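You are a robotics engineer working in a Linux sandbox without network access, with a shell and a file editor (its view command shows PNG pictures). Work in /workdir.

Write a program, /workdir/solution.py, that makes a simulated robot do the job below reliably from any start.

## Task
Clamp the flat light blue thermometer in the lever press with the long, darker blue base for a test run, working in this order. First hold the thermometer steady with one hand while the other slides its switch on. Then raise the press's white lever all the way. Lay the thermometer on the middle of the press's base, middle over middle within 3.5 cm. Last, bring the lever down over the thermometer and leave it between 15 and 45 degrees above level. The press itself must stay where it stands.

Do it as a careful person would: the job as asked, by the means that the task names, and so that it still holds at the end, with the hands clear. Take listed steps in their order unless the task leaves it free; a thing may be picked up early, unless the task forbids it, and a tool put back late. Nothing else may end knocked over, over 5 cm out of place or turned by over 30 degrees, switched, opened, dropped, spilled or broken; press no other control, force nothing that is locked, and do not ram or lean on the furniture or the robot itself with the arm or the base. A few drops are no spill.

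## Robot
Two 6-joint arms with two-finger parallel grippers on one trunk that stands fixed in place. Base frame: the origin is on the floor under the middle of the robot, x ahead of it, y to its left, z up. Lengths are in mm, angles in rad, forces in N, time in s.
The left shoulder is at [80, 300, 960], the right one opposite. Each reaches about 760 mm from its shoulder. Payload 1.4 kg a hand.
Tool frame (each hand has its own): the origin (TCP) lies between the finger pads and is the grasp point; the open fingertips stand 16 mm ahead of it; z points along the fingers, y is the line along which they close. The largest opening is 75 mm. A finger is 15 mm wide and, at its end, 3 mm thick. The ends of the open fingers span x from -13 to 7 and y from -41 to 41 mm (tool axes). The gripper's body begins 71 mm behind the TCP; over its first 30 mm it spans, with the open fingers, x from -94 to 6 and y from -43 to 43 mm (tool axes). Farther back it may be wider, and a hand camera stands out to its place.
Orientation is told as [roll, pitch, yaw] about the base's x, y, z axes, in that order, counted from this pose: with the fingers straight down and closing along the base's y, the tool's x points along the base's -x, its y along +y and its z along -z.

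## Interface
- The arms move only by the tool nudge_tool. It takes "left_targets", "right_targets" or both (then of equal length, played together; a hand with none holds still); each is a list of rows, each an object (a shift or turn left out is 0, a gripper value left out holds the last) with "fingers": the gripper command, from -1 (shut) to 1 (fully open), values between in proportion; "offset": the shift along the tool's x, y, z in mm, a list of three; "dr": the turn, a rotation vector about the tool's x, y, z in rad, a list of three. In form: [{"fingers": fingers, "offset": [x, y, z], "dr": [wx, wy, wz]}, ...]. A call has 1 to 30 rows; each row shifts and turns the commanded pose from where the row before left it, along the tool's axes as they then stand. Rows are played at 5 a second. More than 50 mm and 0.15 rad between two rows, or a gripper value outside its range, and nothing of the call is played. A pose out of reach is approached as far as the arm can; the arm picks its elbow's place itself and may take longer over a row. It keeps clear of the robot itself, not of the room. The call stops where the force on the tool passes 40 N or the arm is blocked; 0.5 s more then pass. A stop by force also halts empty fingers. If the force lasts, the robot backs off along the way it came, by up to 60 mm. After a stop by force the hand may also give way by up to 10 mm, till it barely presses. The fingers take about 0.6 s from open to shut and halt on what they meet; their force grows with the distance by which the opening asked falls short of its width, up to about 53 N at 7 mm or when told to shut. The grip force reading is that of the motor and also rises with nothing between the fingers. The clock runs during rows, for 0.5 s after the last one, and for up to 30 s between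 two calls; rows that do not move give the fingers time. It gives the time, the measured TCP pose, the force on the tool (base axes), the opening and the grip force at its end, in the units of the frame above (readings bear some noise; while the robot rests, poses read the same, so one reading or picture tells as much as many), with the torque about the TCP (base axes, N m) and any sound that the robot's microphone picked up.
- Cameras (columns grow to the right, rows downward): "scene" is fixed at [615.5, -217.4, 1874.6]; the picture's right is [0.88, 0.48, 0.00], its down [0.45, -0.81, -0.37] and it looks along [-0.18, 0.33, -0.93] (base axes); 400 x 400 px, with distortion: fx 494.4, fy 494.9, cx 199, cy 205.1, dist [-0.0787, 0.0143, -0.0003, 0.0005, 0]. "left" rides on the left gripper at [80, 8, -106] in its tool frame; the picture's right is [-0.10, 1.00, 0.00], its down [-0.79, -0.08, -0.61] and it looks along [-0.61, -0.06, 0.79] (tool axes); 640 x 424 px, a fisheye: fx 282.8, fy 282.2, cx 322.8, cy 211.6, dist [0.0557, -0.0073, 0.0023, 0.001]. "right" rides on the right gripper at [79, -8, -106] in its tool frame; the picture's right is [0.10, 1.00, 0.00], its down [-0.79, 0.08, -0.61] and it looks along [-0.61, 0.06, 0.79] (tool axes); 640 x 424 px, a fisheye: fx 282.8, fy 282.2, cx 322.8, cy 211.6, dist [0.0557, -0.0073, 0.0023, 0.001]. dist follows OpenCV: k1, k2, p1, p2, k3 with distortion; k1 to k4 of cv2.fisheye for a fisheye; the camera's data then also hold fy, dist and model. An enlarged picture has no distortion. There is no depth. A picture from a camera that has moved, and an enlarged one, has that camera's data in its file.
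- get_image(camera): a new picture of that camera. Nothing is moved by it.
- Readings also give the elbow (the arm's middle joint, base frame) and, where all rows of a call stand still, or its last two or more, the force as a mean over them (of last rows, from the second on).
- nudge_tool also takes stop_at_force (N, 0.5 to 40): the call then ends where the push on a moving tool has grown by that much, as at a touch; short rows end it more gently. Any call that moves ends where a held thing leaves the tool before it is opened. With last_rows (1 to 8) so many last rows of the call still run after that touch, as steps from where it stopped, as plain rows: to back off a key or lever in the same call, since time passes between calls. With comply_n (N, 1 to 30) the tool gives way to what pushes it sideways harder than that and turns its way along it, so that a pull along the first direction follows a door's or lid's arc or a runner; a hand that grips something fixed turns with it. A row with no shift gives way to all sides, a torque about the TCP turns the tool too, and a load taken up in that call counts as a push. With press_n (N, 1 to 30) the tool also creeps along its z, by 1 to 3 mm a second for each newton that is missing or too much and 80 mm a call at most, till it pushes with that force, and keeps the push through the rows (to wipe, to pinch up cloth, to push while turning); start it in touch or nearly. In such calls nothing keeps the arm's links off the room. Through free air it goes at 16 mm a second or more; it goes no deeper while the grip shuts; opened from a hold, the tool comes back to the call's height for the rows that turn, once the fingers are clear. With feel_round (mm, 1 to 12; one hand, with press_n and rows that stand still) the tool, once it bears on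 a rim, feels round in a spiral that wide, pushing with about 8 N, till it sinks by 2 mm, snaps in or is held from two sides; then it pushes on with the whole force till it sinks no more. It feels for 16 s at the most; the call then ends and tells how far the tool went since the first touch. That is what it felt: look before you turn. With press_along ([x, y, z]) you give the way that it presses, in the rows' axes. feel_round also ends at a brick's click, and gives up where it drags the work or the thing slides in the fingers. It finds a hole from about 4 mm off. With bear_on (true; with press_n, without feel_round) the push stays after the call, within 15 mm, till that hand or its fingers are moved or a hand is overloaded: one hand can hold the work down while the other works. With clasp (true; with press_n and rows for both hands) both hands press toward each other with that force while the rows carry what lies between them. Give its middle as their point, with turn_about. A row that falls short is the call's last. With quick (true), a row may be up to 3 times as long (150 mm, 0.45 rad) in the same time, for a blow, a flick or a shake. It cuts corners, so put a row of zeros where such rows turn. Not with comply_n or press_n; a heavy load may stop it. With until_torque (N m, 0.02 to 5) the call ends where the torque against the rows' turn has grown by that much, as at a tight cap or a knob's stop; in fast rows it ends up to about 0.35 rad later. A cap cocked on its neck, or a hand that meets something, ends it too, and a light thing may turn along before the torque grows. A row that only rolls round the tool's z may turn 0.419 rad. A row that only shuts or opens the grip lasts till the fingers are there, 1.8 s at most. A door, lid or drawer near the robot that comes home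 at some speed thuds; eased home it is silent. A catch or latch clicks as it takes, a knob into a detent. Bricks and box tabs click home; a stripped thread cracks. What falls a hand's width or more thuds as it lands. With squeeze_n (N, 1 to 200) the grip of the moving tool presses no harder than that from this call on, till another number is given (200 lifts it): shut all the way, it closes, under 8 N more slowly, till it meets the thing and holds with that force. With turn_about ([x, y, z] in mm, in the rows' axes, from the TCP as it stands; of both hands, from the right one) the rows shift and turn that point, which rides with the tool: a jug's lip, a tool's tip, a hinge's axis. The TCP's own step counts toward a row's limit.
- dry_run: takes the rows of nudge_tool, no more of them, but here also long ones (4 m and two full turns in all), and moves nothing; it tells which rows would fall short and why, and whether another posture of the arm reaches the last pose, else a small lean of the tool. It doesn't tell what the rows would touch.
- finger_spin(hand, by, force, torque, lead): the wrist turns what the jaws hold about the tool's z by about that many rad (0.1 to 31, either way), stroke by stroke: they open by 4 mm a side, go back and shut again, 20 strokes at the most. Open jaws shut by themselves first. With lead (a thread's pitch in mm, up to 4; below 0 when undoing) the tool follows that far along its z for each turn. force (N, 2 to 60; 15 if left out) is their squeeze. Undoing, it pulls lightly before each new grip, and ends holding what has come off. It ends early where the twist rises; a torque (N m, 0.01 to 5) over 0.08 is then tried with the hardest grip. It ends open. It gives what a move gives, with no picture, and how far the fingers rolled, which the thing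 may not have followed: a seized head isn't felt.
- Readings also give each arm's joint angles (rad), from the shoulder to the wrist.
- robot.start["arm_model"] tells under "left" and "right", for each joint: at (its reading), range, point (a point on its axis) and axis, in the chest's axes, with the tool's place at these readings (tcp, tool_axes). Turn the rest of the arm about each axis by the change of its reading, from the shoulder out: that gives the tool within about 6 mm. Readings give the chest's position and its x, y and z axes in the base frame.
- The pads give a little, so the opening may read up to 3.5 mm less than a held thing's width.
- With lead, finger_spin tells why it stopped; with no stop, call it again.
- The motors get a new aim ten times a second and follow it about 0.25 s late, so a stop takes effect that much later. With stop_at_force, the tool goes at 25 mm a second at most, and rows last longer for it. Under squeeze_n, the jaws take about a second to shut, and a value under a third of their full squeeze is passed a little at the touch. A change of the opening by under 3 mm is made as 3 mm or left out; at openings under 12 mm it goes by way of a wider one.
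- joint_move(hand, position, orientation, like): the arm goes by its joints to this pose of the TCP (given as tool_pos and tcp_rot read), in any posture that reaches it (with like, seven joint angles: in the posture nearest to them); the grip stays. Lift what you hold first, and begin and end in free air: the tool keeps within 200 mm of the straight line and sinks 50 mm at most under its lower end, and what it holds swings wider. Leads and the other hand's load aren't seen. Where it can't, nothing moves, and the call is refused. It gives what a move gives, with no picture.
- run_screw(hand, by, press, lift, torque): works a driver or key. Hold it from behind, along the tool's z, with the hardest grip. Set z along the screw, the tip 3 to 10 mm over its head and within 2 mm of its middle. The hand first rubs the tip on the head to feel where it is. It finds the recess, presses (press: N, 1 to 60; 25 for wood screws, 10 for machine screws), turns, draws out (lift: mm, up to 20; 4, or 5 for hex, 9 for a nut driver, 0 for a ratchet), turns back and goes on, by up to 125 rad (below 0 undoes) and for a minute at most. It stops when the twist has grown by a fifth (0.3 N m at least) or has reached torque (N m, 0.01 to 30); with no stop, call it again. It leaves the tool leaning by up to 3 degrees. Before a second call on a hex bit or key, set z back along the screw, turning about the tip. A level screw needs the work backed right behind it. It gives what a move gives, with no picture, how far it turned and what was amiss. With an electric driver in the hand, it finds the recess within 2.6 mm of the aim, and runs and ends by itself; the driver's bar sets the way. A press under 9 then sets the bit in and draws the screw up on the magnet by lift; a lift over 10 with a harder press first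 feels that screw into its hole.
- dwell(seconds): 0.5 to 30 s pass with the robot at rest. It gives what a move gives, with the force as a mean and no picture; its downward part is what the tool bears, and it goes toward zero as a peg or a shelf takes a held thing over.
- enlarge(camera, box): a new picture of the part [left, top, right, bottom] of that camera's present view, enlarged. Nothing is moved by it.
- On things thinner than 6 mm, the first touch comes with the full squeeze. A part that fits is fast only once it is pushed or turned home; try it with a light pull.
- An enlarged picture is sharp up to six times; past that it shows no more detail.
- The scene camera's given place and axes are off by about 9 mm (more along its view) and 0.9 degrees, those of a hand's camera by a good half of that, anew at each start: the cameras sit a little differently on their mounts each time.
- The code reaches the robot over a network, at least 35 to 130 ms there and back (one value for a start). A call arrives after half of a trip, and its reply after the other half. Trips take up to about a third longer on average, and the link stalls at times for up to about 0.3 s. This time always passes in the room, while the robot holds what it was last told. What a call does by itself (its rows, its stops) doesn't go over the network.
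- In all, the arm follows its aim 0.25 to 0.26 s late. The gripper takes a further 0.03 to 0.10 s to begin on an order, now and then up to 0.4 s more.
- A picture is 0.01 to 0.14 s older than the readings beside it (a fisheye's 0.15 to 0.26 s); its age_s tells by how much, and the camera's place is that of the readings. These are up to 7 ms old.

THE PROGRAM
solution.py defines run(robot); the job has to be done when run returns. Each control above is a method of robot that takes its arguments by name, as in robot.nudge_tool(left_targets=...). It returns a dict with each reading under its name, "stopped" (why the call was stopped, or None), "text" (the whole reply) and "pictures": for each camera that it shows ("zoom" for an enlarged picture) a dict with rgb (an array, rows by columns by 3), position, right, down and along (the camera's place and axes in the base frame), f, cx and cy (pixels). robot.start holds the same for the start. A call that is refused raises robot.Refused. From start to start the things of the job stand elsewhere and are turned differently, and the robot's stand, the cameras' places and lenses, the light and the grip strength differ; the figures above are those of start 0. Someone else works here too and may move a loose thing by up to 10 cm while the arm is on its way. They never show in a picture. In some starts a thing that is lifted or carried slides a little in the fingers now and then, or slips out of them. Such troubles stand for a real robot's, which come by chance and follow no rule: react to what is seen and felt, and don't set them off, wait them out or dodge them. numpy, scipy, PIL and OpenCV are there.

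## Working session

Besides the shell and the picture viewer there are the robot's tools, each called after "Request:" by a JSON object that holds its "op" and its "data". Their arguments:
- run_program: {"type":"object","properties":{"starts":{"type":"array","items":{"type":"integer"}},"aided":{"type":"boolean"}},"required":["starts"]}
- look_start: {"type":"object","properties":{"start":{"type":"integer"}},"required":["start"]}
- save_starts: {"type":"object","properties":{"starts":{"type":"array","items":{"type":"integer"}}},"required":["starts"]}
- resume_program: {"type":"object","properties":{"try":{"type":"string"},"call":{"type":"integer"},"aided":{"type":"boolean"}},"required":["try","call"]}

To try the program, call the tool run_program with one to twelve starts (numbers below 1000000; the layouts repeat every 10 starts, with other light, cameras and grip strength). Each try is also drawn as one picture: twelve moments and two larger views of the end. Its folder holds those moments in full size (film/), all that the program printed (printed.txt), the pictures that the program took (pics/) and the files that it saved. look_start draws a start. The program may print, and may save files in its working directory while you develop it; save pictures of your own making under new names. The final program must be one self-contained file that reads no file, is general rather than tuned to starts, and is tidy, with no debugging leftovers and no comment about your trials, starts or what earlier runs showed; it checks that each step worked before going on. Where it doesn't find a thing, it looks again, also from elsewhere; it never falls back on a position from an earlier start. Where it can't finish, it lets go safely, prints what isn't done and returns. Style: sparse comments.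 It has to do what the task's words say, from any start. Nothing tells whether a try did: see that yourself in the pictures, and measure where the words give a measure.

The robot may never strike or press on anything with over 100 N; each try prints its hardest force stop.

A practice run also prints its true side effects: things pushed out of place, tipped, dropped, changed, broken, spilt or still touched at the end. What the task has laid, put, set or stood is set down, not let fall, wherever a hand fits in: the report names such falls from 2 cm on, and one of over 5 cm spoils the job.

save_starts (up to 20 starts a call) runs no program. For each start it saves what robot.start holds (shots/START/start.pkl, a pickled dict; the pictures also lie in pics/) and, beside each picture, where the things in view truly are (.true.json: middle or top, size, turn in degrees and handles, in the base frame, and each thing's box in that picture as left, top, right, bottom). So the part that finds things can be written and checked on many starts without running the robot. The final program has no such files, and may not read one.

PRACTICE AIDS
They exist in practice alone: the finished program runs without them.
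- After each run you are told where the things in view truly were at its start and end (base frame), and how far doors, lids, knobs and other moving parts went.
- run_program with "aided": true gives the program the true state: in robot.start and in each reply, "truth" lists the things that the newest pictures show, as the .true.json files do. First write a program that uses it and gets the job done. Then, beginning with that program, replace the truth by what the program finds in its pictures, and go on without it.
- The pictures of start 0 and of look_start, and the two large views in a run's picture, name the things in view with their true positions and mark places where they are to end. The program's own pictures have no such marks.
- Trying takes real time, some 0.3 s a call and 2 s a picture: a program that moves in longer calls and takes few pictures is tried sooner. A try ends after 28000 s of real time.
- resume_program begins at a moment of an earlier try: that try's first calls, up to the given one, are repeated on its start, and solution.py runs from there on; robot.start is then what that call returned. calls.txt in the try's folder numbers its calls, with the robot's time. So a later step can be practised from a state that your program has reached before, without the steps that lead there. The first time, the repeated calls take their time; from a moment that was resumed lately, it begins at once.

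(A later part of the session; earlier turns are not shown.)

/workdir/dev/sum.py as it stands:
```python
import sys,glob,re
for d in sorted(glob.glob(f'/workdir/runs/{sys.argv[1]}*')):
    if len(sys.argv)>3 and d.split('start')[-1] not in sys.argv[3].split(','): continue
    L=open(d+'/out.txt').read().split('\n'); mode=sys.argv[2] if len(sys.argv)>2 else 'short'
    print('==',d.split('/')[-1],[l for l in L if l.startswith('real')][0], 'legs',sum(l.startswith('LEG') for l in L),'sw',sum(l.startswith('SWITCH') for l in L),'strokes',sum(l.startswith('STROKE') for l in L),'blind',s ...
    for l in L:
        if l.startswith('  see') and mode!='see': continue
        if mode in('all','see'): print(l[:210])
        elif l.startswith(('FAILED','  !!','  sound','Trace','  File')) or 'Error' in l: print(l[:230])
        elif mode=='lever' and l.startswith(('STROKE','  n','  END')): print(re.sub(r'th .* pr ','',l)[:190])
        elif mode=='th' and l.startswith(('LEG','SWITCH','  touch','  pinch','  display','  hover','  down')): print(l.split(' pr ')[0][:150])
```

```bash
cd /workdir && sed -i 's/pl=re.search(r.\\\[(.\*?)\\\].,L\[0\]).group(1)/&/' dev/st.py && python dev/st.py 027 | cut -c1-140; python dev/sum.py 027 short | cut -c1-150 | grep -v "did not see\|did not get"; sed -n '/^STROKE/,$p' runs/027_start221/out.txt | head -24 | cut -c1-170
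```

```text
027/200 0>10r l21 h16 a3.2 s19 W18- sl25 at -38,-13 eff 23/23/24 to 11 tilt 0 d 2,-0,0  
027/200 11>41r l21 h16 a5.0 s21 W20- sl25 at -69,-12 eff 21/22/23 to 40 tilt 0 d -4,2,1  
027/200 23>42r l20 h16 a5.7 s35 W20- sl40 FAILED the grip missed the lever 
027/200 43>80l l16 h18 a5.1 s22 W24+ sl0 at -82,-6 eff 14/15/14 to 80 tilt 0 d 5,3,1  
027/200 80>61r l16 h16 a3.6 s17 W18+ sl33 at -55,-22 eff 16/16/19 to 61 tilt 0 d -3,4,4  
027/200 61>51r l19 h20 a2.0 s8 W16+ sl22 at -55,-15 eff 15/16/22 to 52 tilt 0 d -1,3,2  
027/200 52>32r l22 h30 a3.8 s21 W16- sl33 at -57,-23 eff 16/16/23 to 32 tilt 0 d -2,2,1  
027/201 0>30r l22 h12 a4.0 s21 W12- sl25 FAILED the holding hand did not see the press 
027/201 0>40r l17 h12 a6.2 s5 W12- sl40 FAILED the holding hand did not see the press 
027/201 0>40r l17 h12 a7.1 s5 W12- sl40 FAILED the holding hand did not see the press 
027/201 0>30r l22 h12 a5.2 s6 W12- sl40 FAILED the holding hand did not see the press 
027/201 0>40r l17 h12 a9.9 s5 W12- sl40 FAILED the holding hand did not see the press 
027/201 0>40r l17 h12 a8.6 s5 W12- sl40 FAILED the holding hand did not see the press 
027/201 0>30r l22 h12 a5.2 s6 W12- sl25 FAILED the holding hand did not see the press 
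027/201 0>30r l22 h12 a4.9 s2 W12- sl40 FAILED the right hand did not get to the press 
027/201 0>30r l18 h12 a9.6 s1 W12- sl25 at -41,-9 eff 12/15/21 to 29 tilt 0 d -1,0,1  
027/210 0>10r l26 h22 a4.7 s0 W20- sl0 at -81,-6 eff 19/19/29 to 9 tilt 0 d 1,-2,-1  
027/210 10>40r l21 h16 a4.8 s8 W20- sl25 at -67,-14 eff 17/17/24 to 39 tilt 0 d -1,3,2  
027/210 40>80l l17 h18 a3.1 s11 W24+ sl0 at -82,0 eff 12/13/12 to 79 tilt 0 d 2,2,1  
027/210 79>60r l17 h18 a3.4 s8 W18+ sl33 at -53,-20 eff 13/13/19 to 61 tilt 0 d -3,4,2  
027/210 68>59r l17 h26 a2.3 s17 W16+ sl33 at -56,-19 eff 0/14/18 to 60 tilt 0 d 1,3,2  
027/210 58>32r l27 h26 a4.7 s17 W18+ sl22 at -47,-22 eff 13/13/26 to 33 tilt 0 d -1,2,1  
027/216 0>40r l25 h22 a4.2 s0 W28- sl25 at -56,-7 eff 16/17/24 to 41 tilt 0 d 1,-3,-2  
027/216 41>51r l28 h20 a4.2 s29 W24+ sl0 at -83,-0 eff 15/15/29 to 51 tilt 0 d 1,-0,0  
027/216 50>80r l19 h18 a2.2 s44 W24+ sl0 at -80,-2 eff 14/14/14 to 82 tilt 0 d 1,-0,0  
027/216 80>61r l17 h16 a1.6 s19 W30- sl33 at -57,-24 eff 16/16/20 to 62 tilt 0 d -0,-1,0  
027/216 63>52r l23 h20 a1.6 s16 W28- sl22 at -50,-24 eff 17/18/23 to 52 tilt 0 d 0,0,0  
027/216 52>32r l23 h30 a3.7 s30 W30- sl22 at -56,-20 eff 16/17/23 to 32 tilt 0 d 1,-0,0  
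027/221 0>30r l22 h12 a3.9 s21 W12- sl25 FAILED the holding hand did not see the press 
027/221 0>30r l22 h12 a4.2 s2 W12- sl40 FAILED the right hand did not get to the press 
027/221 0>30r l20 h12 a5.5 s16 W12- sl25 FAILED the holding hand did not see the press 
027/221 0>30r l20 h12 a7.3 s19 W12- sl25 FAILED the holding hand did not see the press 
027/221 0>30r l18 h12 a4.7 s5 W12- sl25 FAILED the holding hand did not see the press 
027/221 0>40r l17 h12 a9.0 s0 W12- sl40 FAILED the right hand did not get to the press 
027/221 0>30r l18 h12 a4.9 s5 W12- sl25 FAILED the holding hand did not see the press 
027/221 0>30r l18 h12 a9.6 s5 W12- sl25 FAILED the holding hand did not see the press 
027/221 0>30r l18 h12 a9.0 s5 W12- sl25 FAILED the holding hand did not see the press 
027/222 0>30r l19 h18 a3.0 s11 W18- sl25 at -52,4 eff 9/10/21 to 30 tilt 0 d -1,-1,-1  
027/222 29>80r l27 h14 a3.5 s17 W18+ sl0 at -71,19 eff 7/9/8 to 82 tilt 0 d 0,-0,0  
027/222 80>32l l14 h14 a1.5 s33 W32- sl10 at 35,-10 eff 7/8/13 to 33 tilt 0 d 1,1,0  
== 027_start200 real 1423.91 cpu 153.23 legs 3 sw 2 strokes 7 blind 40 
FAILED the thermometer no longer lies as planned |T th 591 -47 891 y-90 t0 sw0.0 pr 572 123 910 y-22 t0 L-0.0
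FAILED the thermometer was not where the fingers went |T th 474 -158 891 y-171 t0 sw0.0 pr 572 123 910 y-22 t0 L-0.0
FAILED the grip missed the lever |T th 476 -158 891 y-172 t0 sw13.0 pr 571 125 910 y-21 t0 L43.3
== 027_start201 real 915.5 cpu 165.25 legs 1 sw 1 strokes 9 blind 19 Not done: raising the lever, laying the thermometer on the base, lowering the lev
== 027_start210 real 1226.99 cpu 118.21 legs 2 sw 1 strokes 6 blind 21 
== 027_start216 real 1189.43 cpu 131.08 legs 2 sw 1 strokes 6 blind 8 
== 027_start221 real 843.21 cpu 160.22 legs 1 sw 1 strokes 9 blind 20 Not done: raising the lever, laying the thermometer on the base, lowering the le
== 027_start222 real 1035.34 cpu 110.35 legs 3 sw 2 strokes 3 blind 8 
FAILED the thermometer no longer lies as planned |T th 465 -120 891 y-33 t0 sw0.0 pr 489 163 910 y134 t0 L-0.0
STROKE 0.12 [30r l22 h12 a3.9 s21 W12- sl25] [50r l14 h10 a3.4 s32 W12- sl40] [80l l12 h18 a3.7 s21 W24+ sl0] gz [ 0.7  0.2 -0.7] hz [-0.2  0.8 -0.6]
  see 65 right press False (0.25, 37) moved [-0. -0.  0.] [ 0. -0.  0.] at [578.5 194.1 878.2] -63.9 j0.1
  see 67 right press False (0.27, 34) moved [0. 0. 0.] [-0.  0. -0.] at [578.5 194.1 878.2] -63.9 j0.1
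  approach right False
FAILED the holding hand did not see the press |T th 502 -228 891 y-171 t0 sw13.0 pr 572 193 910 y-64 t0 L-0.0
  see 70 scene press True (1.0, 154) moved [ 0.2 -0.3  0.1] [ 0.  -0.   0.2] at [578.4 193.8 878.3] -63.7 j0.1
  see 70 scene press True (0.99, 153) moved [ 0.2 -0.3  0.1] [ 0.  -0.   0.2] at [578.4 193.8 878.3] -63.7 j0.1
  see 70 scene press True (0.98, 151) moved [ 0.  -0.   0.1] [-0. -0. -0.] at [578.4 193.8 878.4] -63.8 j0.0
  see 71 scene therm True (0.96, 125) moved [ 0.4  0.6 -0.1] [ 0.  -0.  -0.4] at [ 511.  -228.6  878.4] -81.0 j0.1
  see 71 scene therm False (0.85, 111) moved [ 0.  0. -0.] [-0. -0.  0.] at [ 510.4 -228.3  880. ] -80.7 j0.0
STROKE 0.05 [30r l22 h12 a4.2 s2 W12- sl40] [50r l15 h10 a5.3 s37 W12- sl40] [80l l12 h18 a4.2 s43 W24+ sl0] gz [ 0.7  0.2 -0.7] hz [ 0.   0.9 -0.5]
  see 73 right press False (0.32, 38) moved [-0. -0.  0.] [-0. -0. -0.] at [578.4 193.8 878.4] -63.8 j0.1
  see 75 right press True (0.49, 49) moved [11.3 -0.2 -3.2] [-0.4  0.7 -1.7] at [579.6 195.  877.5] -63.6 j0.1
  approach right True
  miss [-0.5  3.2 11.3] [-0.3 -0.1  0.8  3.4  0.4 -0.6]
FAILED the right hand did not get to the press |T th 502 -228 891 y-171 t0 sw13.0 pr 575 194 910 y-66 t0 L-0.0
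  see 85 scene press True (0.99, 153) moved [-0.   2.9  0.1] [ 0.   0.  -1.4] at [582.2 196.3 877.6] -65.0 j0.1
  see 85 scene press False (0.0, 0) moved [0. 0. 0.] [-0.  0.  0.] at [579.6 195.  877.5] -63.6 j0.1
  see 85 scene press True (0.98, 152) moved [ 0.  -0.   0.1] [ 0. -0. -0.] at [582.2 196.3 877.6] -65.0 j0.1
  see 86 scene therm True (0.95, 124) moved [0. 0. 0.] [ 0. -0.  0.] at [ 513.  -227.3  877.6] -80.9 j0.1
  see 86 scene therm True (0.96, 125) moved [0. 0. 0.] [ 0. -0.  0.] at [ 513.  -227.3  877.6] -80.9 j0.1
STROKE 0.06 [30r l20 h12 a5.5 s16 W12- sl25] [50r l16 h10 a5.1 s31 W12- sl40] [80l l11 h20 a3.9 s38 W26+ sl0] gz [ 0.7  0.4 -0.6] hz [ 0.   0.9 -0.5]
  see 88 right press False (0.23, 35) moved [ 0.  0. -0.] [ 0. -0.  0.] at [582.2 196.3 877.6] -65.0 j0.1
  see 90 right press False (0.41, 56) moved [ 0.  0. -0.] [-0.  0.  0.] at [582.2 196.3 877.6] -65.0 j0.1
```

```bash
cd /workdir; wc -l src/*.py; ls runs | tail -12; cat src/g_job.py
```

```text
  164 src/a_base.py
  134 src/b_shape.py
  293 src/c_see.py
  210 src/d_move.py
  150 src/e_lever.py
  138 src/f_thermo.py
  394 src/g_job.py
 1483 total
026_start202
026_start210
026_start211
026_start212
026_start215
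026_start221
027_start200
027_start201
027_start210
027_start216
027_start221
027_start222


# ---------------------------------------------------------------- the job

class Job(Body):
    SIZE = {'press': 150, 'thermometer': 75}

    def __init__(self, robot):
        super().__init__(robot)
        self.effort = self.last_view = None
        self.slid = False

    # Finding things

    def middle(self, kind):
        return place(self.world.thing(kind) @ shift(z=11 if kind == 'thermometer' else 25 + 40 * self.world.joint(kind)))

    def look(self, side, kind, radius=None, swing=rad(20)):
        w, loose = self.world, kind == 'thermometer' or radius is not None
        view = self.view(side, self.middle(kind), self.SIZE[kind])
        needed = 0.66 if side == 'scene' else 0.55 if loose else 0.45
        seen = w.see(view, kind, radius or (130 if loose else 15), swing if loose else rad(4), needed)
        if seen and kind == 'thermometer':
            self.last_view = view
        return seen and (kind == 'thermometer' or not loose or w.see_lever(view))

    def inspect(self, side, kind, radius=None, swing=rad(20)):
        """Look at a thing with a hand's camera, from up to three places."""
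        towards, lean, spin = grid(rad(np.arange(0, 360, 20)), rad([30, 45, 60]), rad([-90, -45, 0, 45, 90]))
        T = pose(p=self.middle(kind)) @ leaning(towards, lean, spin) @ shift(z=-130)
        q, ok = self.arms[side].solve(T)
        ok &= (self.room(side, q, 75, other=self.balls(OTHER[side])) > 25) & (q[:, 2] > 0.4)
        cost = norm(q - self.q(side)) - 0.01 * (T @ shift(80, 0, -106))[:, 2, 3]
        seen = False
        for _ in range(3):
            if ok.any() and not seen:
                i = np.where(ok, cost, np.inf).argmin()
                self.travel(side, T[i])
                seen = self.look(side, kind, radius, swing)
                ok &= norm(q - q[i]) > 0.9
        self.park(side)
        return seen

    def places(self, kind):
        """The likeliest places of a thing in a new whole scene picture, then in the first one."""
        w = self.world
        for fresh in (True, False):
            w.x[THING[kind]] = [550, 0, 0, w.x[LEVER]] if kind == 'press' else [550, 0, 0, 0, 0, 0]
            view = self.view('scene') if fresh else View(self.robot.start['pictures']['scene'])
            yield from [guess[THING[kind]] for guess in w.search(view, kind, 400, rad(np.arange(0, 360, 4)))]

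    def locate(self, kind):
        """Find a thing from above or, failing that, with the hands' cameras."""
        w, swing = self.world, np.pi if kind == 'thermometer' else rad(20)
        for side in SIDES:
            self.park(side)
        tried = [w.x[THING[kind]]] if w.x[THING[kind]].any() else []
        if tried and self.look('scene', kind, 30, swing):
            return
        for guess in self.places(kind):
            tried.append(guess)
            w.loosen(kind, guess)
            if self.look('scene', kind, 30, swing):
                return
        for guess in tried[:3]:
            w.loosen(kind, guess)
            for side in SIDES[::1 if guess[1] > 0 else -1]:
                if self.inspect(side, kind, 170, np.pi):
                    return
        w.loosen(kind, tried[0])
        raise Failed(f'the {kind} was not found')

    def survey(self):
        w, pictures = self.world, self.robot.start['pictures']
        for side in SIDES:
            w.see_fingers(View(pictures[side], side, self.arms[side], self.reading(side)), self.gap(side))
            raised = shift(10, 0, 150) @ pose(p=place(self.tool(side))) @ leaning(0, rad(25))
            self.rest[side] = self.arms[side].solve(raised)[0]
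        self.send({side: [self.arms[side].solve(shift(z=70) @ self.tool(side))[0], self.rest[side]] for side in SIDES})
        for kind in THING:
            self.locate(kind)
        self.bare = w.bare_counter(self.view('scene'))
        for side in SIDES:
            self.inspect(side, 'press', 35, rad(8))
        self.locate('thermometer')
        corners = np.vstack([carry(w.thing('press'), vec(*grid([-100, 100], [-40, 40]), 0)),
                             carry(w.thing('thermometer'), vec(*grid([-55, 55], [-22, 22]), 0))])
        self.front, self.back = corners[:, 0].min(), corners[:, 0].max() + 15
        say('SURVEY', truth())

    def park(self, side):
        if norm(self.q(side) - self.rest[side]) > 0.15:
            self.travel(side, self.arms[side].tool(self.rest[side]), self.gap(side))
        self.restate(side)

    def let_go(self, side, gap=None, back=0, up=0):
        """Ease off, open and withdraw."""
        if np.abs(self.led(side) - self.q(side)).max() > rad(2):
            self.send({side: [self.q(side)]}, 0.6)
        self.restate(side)
        if gap:
            self.fingers(side, gap)
        self.line(side, shift(z=up) @ self.tool(side) @ shift(z=-back))

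    # The thermometer

    def straddle(self, side, G, gap):
        """Bring the open fingers around the thermometer, looking for it at each stage of the way."""
        w, arm = self.world, self.arms[side]

        def target():
            if np.isinf(reach(self, side, w.thing('thermometer')[None], (G[None], np.zeros(1)), gap, -3)[1]):
                raise Failed('the thermometer no longer lies as planned')
            return w.thing('thermometer') @ G

        def in_place(T, within):
            seen = self.look(side, 'thermometer')
            miss = inv(T) @ w.thing('thermometer') @ G
            return seen, norm(place(miss)) < within and norm(rotvec(miss)) < rad(within)

        far = shift(z=HOVER) @ target() @ shift(z=-45)
        q, ok = arm.solve(far)
        known = ok and self.room(side, q, gap, other=self.balls(OTHER[side])) > 5
        if known:
            self.travel(side, far, gap)
            known = self.look(side, 'thermometer')
        for _ in range(4):
            T = target()
            self.travel(side, shift(z=HOVER) @ T, gap)
            seen, still = in_place(T, 9)
            if not (seen or known):
                break
            if still:
                T = target()
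                self.line(side, shift(z=HOVER / 2) @ T)
                self.line(side, T)
                self.settle(side, T)
                if in_place(T, 5)[1]:
                    say('  straddle', side, place(inv(w.thing('thermometer')) @ self.tool(side)) - place(G), rel(self, side, G))
                    return
                self.let_go(side, up=HOVER)
            known = False
        raise Failed('the thermometer was not where the fingers went')

    def grasp(self, side, G):
        self.park(OTHER[side])
        self.straddle(side, G, BODY_GAP)
        self.fingers(side, 0, 30)
        say('  grasp', self.gap(side), truth())
        if not 38 < self.gap(side) < 47:
            raise Failed('the grip missed the thermometer')

    def move_thermometer(self, side, G, goal):
        w = self.world
        say('LEG', side, show(G), place(goal), deg(heading(goal)))
        goal = inv(w.thing('press')) @ goal
        try:
            self.grasp(side, G)
            start, floor = w.thing('thermometer'), self.tool(side)
            way = carry_way(self, side, G, start, w.thing('press') @ goal)
            if way is None:
                raise Failed('no free way for the thermometer')
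            if not self.follow(side, way, 0.5):
                self.line(side, shift(z=floor[2, 3] - self.tool(side)[2, 3]) @ self.tool(side))
                raise Failed('the hand was held up with the thermometer')
            w.put(self.tool(side) @ inv(G), True)
            if self.gap(side) > 36 and self.look(side, 'thermometer', 30):
                T, tool = w.thing('thermometer'), self.tool(side)
                G = pose((turn(z=-heading(T)) @ tool)[:3, :3], place(inv(T) @ tool))
            say('  hover', self.gap(side), show(G), truth())
            if self.gap(side) < 36:
                raise Failed('the thermometer slipped out of the fingers')
            if goal[2, 3] > 5:
                self.look(side, 'press')
            T = w.thing('press') @ goal @ G
            self.settle(side, shift(z=9) @ T)
            self.line(side, shift(z=-2) @ T, 0.15)
            w.put(w.thing('press') @ goal, True)
        finally:
            self.let_go(side, BODY_GAP, up=HOVER)
        if not self.look(side, 'thermometer'):
            self.locate('thermometer')
        say('  down', place(inv(w.thing('press') @ goal) @ w.thing('thermometer')), truth())

    def slide_switch(self, holder, H, P):
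        """One hand holds the far end; the other pinches the switch toward the body's side."""
        w, side = self.world, OTHER[holder]
        say('SWITCH', holder, show(H), show(P))
        try:
            self.grasp(holder, H)
            try:
                self.straddle(side, P, PINCH_GAP)
                self.fingers(side, 0, 3)
                say('  touch', self.gap(side), truth())
                along = pose(p=-0.4 * SWITCH_WAY * w.thing('thermometer')[:3, 1]) @ self.tool(side)
                for force in (24, 36, 50):
                    self.send({side: [self.arms[side].solve(along)[0]]}, gaps={side: 0}, rest=9, squeeze_n=force)
                    say('  pinch', force, self.gap(side), truth(self, side))
                    if self.gap(side) < 29.5:
                        break
                self.slid = self.gap(side) < 33
            finally:
                self.let_go(side, PINCH_GAP, up=HOVER)
            self.park(side)
        finally:
            self.let_go(holder, BODY_GAP, up=HOVER)
        self.locate('thermometer')
        say('  display', w.display_contrast(self.last_view), truth())

    def is_on(self):
        if self.slid and self.world.display_contrast(self.last_view) > 0.25:
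            self.world.switch = SWITCH_WAY
        return self.world.switch > 0

    def switch_on(self):
        leg, grips = plan_switch(self)
        if leg:
            self.move_thermometer(*leg)
        else:
            self.slide_switch(*grips)

    def is_laid(self):
        T = inv(self.world.thing('press')) @ self.world.thing('thermometer')
        return norm(place(T @ shift(z=11))[:2]) < 30 and abs(T[2, 3] - BASE_TOP - 2) < 9 and T[2, 2] > np.cos(rad(14))

    def lay(self):
        self.move_thermometer(*plan_leg(self, *beds(self)))

    # The lever

    def approach(self, side, local, gap, free_standing=False):
        """Bring the hand to a pose on the press, looking as it comes nearer."""
        w, arm, seen = self.world, self.arms[side], False
        for back in (65, 30):
            T = w.thing('press') @ local @ shift(z=-back)
            q, ok = arm.solve(T)
            if back == 30 or ok and self.room(side, q, gap, other=self.balls(OTHER[side])) > 0:
                self.travel(side, T, gap)
                seen |= self.look(side, 'press')
        say('  approach', side, seen)
        if free_standing and not seen:
            raise Failed('the holding hand did not see the press')
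        T = w.thing('press') @ local
        if not (self.line(side, T) and self.settle(side, T)):
            say('  miss', place(inv(w.thing('press')) @ self.tool(side)) - place(local), deg(self.led(side) - self.q(side)))
            raise Failed(f'the {side} hand did not get to the press')

    def push(self, side, q, force, at):
        return q + (1 + FLEX) * self.arms[side].wind_up(q, force, at)

    def tip(self, side):
        T = self.tool(side)
        return carry(T, fingertip(T)[None])[0]

    def hold_down(self, side, H, weight):
        """Rest the shut fingers on the base and bear on it."""
        self.approach(side, shift(z=3) @ H, 0, True)
        self.line(side, shift(z=-8) @ self.tool(side), 0.2)
        touch = self.tip(side)
        bears = self.send({side: [self.push(side, self.q(side), -weight * EZ, touch)]}, 0.6)
        say('  hold', carry(inv(self.world.thing('press')), np.array([touch, self.tip(side)])).ravel(), self.state[side + '_ft_force'], truth())
        if not bears or self.tip(side)[2] < self.world.top + 6 or norm(self.tip(side) - touch) > 14:
            raise Failed('the holding hand found no footing on the base')

    def lead_lever(self, plan):
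        """Take the gripped lever round in small steps, with the force it needs and the holding hand's answer."""
        w, holder, lifter, sign = self.world, plan.holder, OTHER[plan.holder], plan.style.sign
        press, angle = w.thing('press'), w.joint('press')
        axes, arm, efforts = press[:3, :3], self.arms[lifter], np.arange(0, 29, 0.25)
        G = inv(press @ lever_frame(angle)) @ self.tool(lifter)
        held, spot = self.q(holder), self.tip(holder)
        effort, lead, stuck, extra = max((self.effort or 0) - 6, 2), rad(1.5), 0, 5
        try:
            for _ in range(120):
                ahead = angle + sign * lead
                point, force = lever_load(ahead, plan.style)
                q, now = arm.solve(press @ lever_frame(np.array([ahead, angle])) @ G)[0]
                wound = efforts[:, None] * (self.push(lifter, q, axes @ force, carry(press, point[None])[0]) - q)
                pulls = q + wound + arm.drag(q, wound) * np.clip((q - now) / rad(0.4), -1, 1)
                braces = self.push(holder, held, answer(efforts[:, None] * force, plan.weight, plan.friction) @ axes.T, spot)
                allowed = (strain(arm, now, pulls - now) < 1.05) & (efforts * norm(force) < MOST_FORCE)
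                allowed &= apart(coarse(arm, pulls, 20), coarse(self.arms[holder], braces, 0)) > -6
                near_stop = sign > 0 and angle > LEVER_UP - rad(6)
                if near_stop:
                    allowed &= efforts < (self.effort or 15) + extra
                most = efforts[np.logical_and.accumulate(allowed)].max(initial=0)
                effort = min(effort, most)
                if not self.send({holder: [braces[round(4 * effort)]], lifter: [pulls[round(4 * effort)]]}, 0.2):
                    raise Failed('the arms were stopped at the lever')
                drift = (self.tip(holder) - spot) @ axes
                p = carry(inv(press), place(self.tool(lifter))[None])[0] - drift * [sign * drift[0] > 0, 1, 0] - HINGE
                was, angle = angle, np.arctan2(p[2], -p[0]) - np.arctan2(G[2, 3], -G[0, 3])
                w.x[LEVER] = angle
                astray = carry(inv(lever_frame(angle)), (p + HINGE)[None])[0] - place(G)
                say(step(self, lifter, effort, most, angle, astray, drift, press, G))
                if norm(drift[:2]) > 8 or abs(drift[2]) > 7 or norm(astray) > 15 or self.gap(lifter) < 8:
                    raise Failed('the press or the grip gave way')
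                gain = deg(sign * (angle - was))
                stuck = stuck + 1 if gain < 0.5 else 0
                if gain > 1.5:
                    self.effort, extra = effort, 1.5
                elif stuck and effort > (self.effort or 12) and not near_stop:
                    self.effort = effort
                if sign * (plan.end - angle) < rad(1.5 if plan.end < LEVER_UP - 0.01 else -1.5):
                    return
                if stuck > (1 if near_stop else 3) and effort >= most:
                    if near_stop:
                        return
                    raise Failed('the lever did not give')
                # Whatever gives way, a soft arm follows it far: so the force grows slowly.
                notch = min(2, 12 / norm(place(arm.tool(q + wound[4]) - arm.tool(q))))
                effort = max(effort + notch * (1 if stuck else np.clip((deg(lead) - gain - 0.5) / 2, -1, 0.75)), 0)
                lead = rad(np.clip(min(gain + 1.2, deg(sign * (plan.end - angle))), 1.5, 4))
        finally:
            say(flush())
            self.send({holder: [self.push(holder, self.q(holder), -0.5 * plan.weight * EZ, spot)], lifter: [self.q(lifter)]}, 0.5)

    def withdraw(self, side, gap, up):
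        """Let go of the press and back off as far as there is room."""
        arm, backs = self.arms[side], np.arange(65, 30, -10)
        q, ok = arm.solve(shift(z=up) @ self.tool(side) @ shift(z=-backs))
        ok &= self.room(side, q, gap or 0, other=self.balls(OTHER[side])) > -5
        self.let_go(side, gap, backs[ok].max(initial=35), up)

    def stroke(self, goal):
        w = self.world
        for side in SIDES:
            self.park(side)
        plan = plan_stroke(self, w.joint('press'), goal, 20 if self.effort is None else self.effort + 6)
        lifter = OTHER[plan.holder]
        say('STROKE', deg(w.joint('press')), plan_stroke.info, 'gz', plan.grip[:3, 2], 'hz', plan.hold[:3, 2])
        try:
            self.hold_down(plan.holder, plan.hold, plan.weight)
            try:
                self.approach(lifter, lever_frame(w.joint('press')) @ plan.grip, LEVER_GAP)
                self.fingers(lifter, 0, (18 + 12 * abs(plan.grip[1, 1])) / np.cos(plan.style.slant))
                say('  grip', self.gap(lifter), truth())
                if not 9 < self.gap(lifter) < 27:
                    raise Failed('the grip missed the lever')
                self.lead_lever(plan)
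            finally:
                self.withdraw(lifter, LEVER_GAP, 0)
                w.P[THING['press'][:3], THING['press'][:3]] += np.square([5, 5, 0.05])
                self.look(plan.holder, 'press')
                self.park(lifter)
        finally:
            self.withdraw(plan.holder, None, 8)
        self.locate('press')
        say('  END', deg(w.joint('press')), truth())

    def is_raised(self):
        return self.world.joint('press') > LEVER_UP - rad(2.5)

    def is_lowered(self):
        return rad(21) < self.world.joint('press') < rad(40)

    # The whole

    def until(self, done, attempt, tries):
        trouble, lost = 'it made no headway', False
        for left in range(tries, -1, -1):
            try:
                for kind in THING if lost else ():
                    self.locate(kind)
                lost = False
                if done():
                    self.setbacks = 0
                    return
                if left:
                    attempt()
            except (Failed, self.robot.Refused) as failure:
                trouble, lost = failure, True
                say('FAILED', failure, truth())
                self.setbacks += 1
        raise Failed(trouble)


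def run(robot):
    job = Job(robot)
    steps = [('switching the thermometer on', job.is_on, job.switch_on),
             ('raising the lever', job.is_raised, lambda: job.stroke(LEVER_UP)),
             ('laying the thermometer on the base', job.is_laid, job.lay),
             ('lowering the lever', job.is_lowered, lambda: job.stroke(rad(32)))]
    try:
        job.survey()
        while steps:
            job.until(*steps[0][1:], 9)
            steps.pop(0)
        job.locate('thermometer')
        if not job.is_laid():
            print('Not done: the thermometer has left the middle of the base.')
    except (Failed, robot.Refused) as failure:
        print(f"Not done: {', '.join(name for name, _, _ in steps)} ({failure}).")
    say('FINAL', truth())
```

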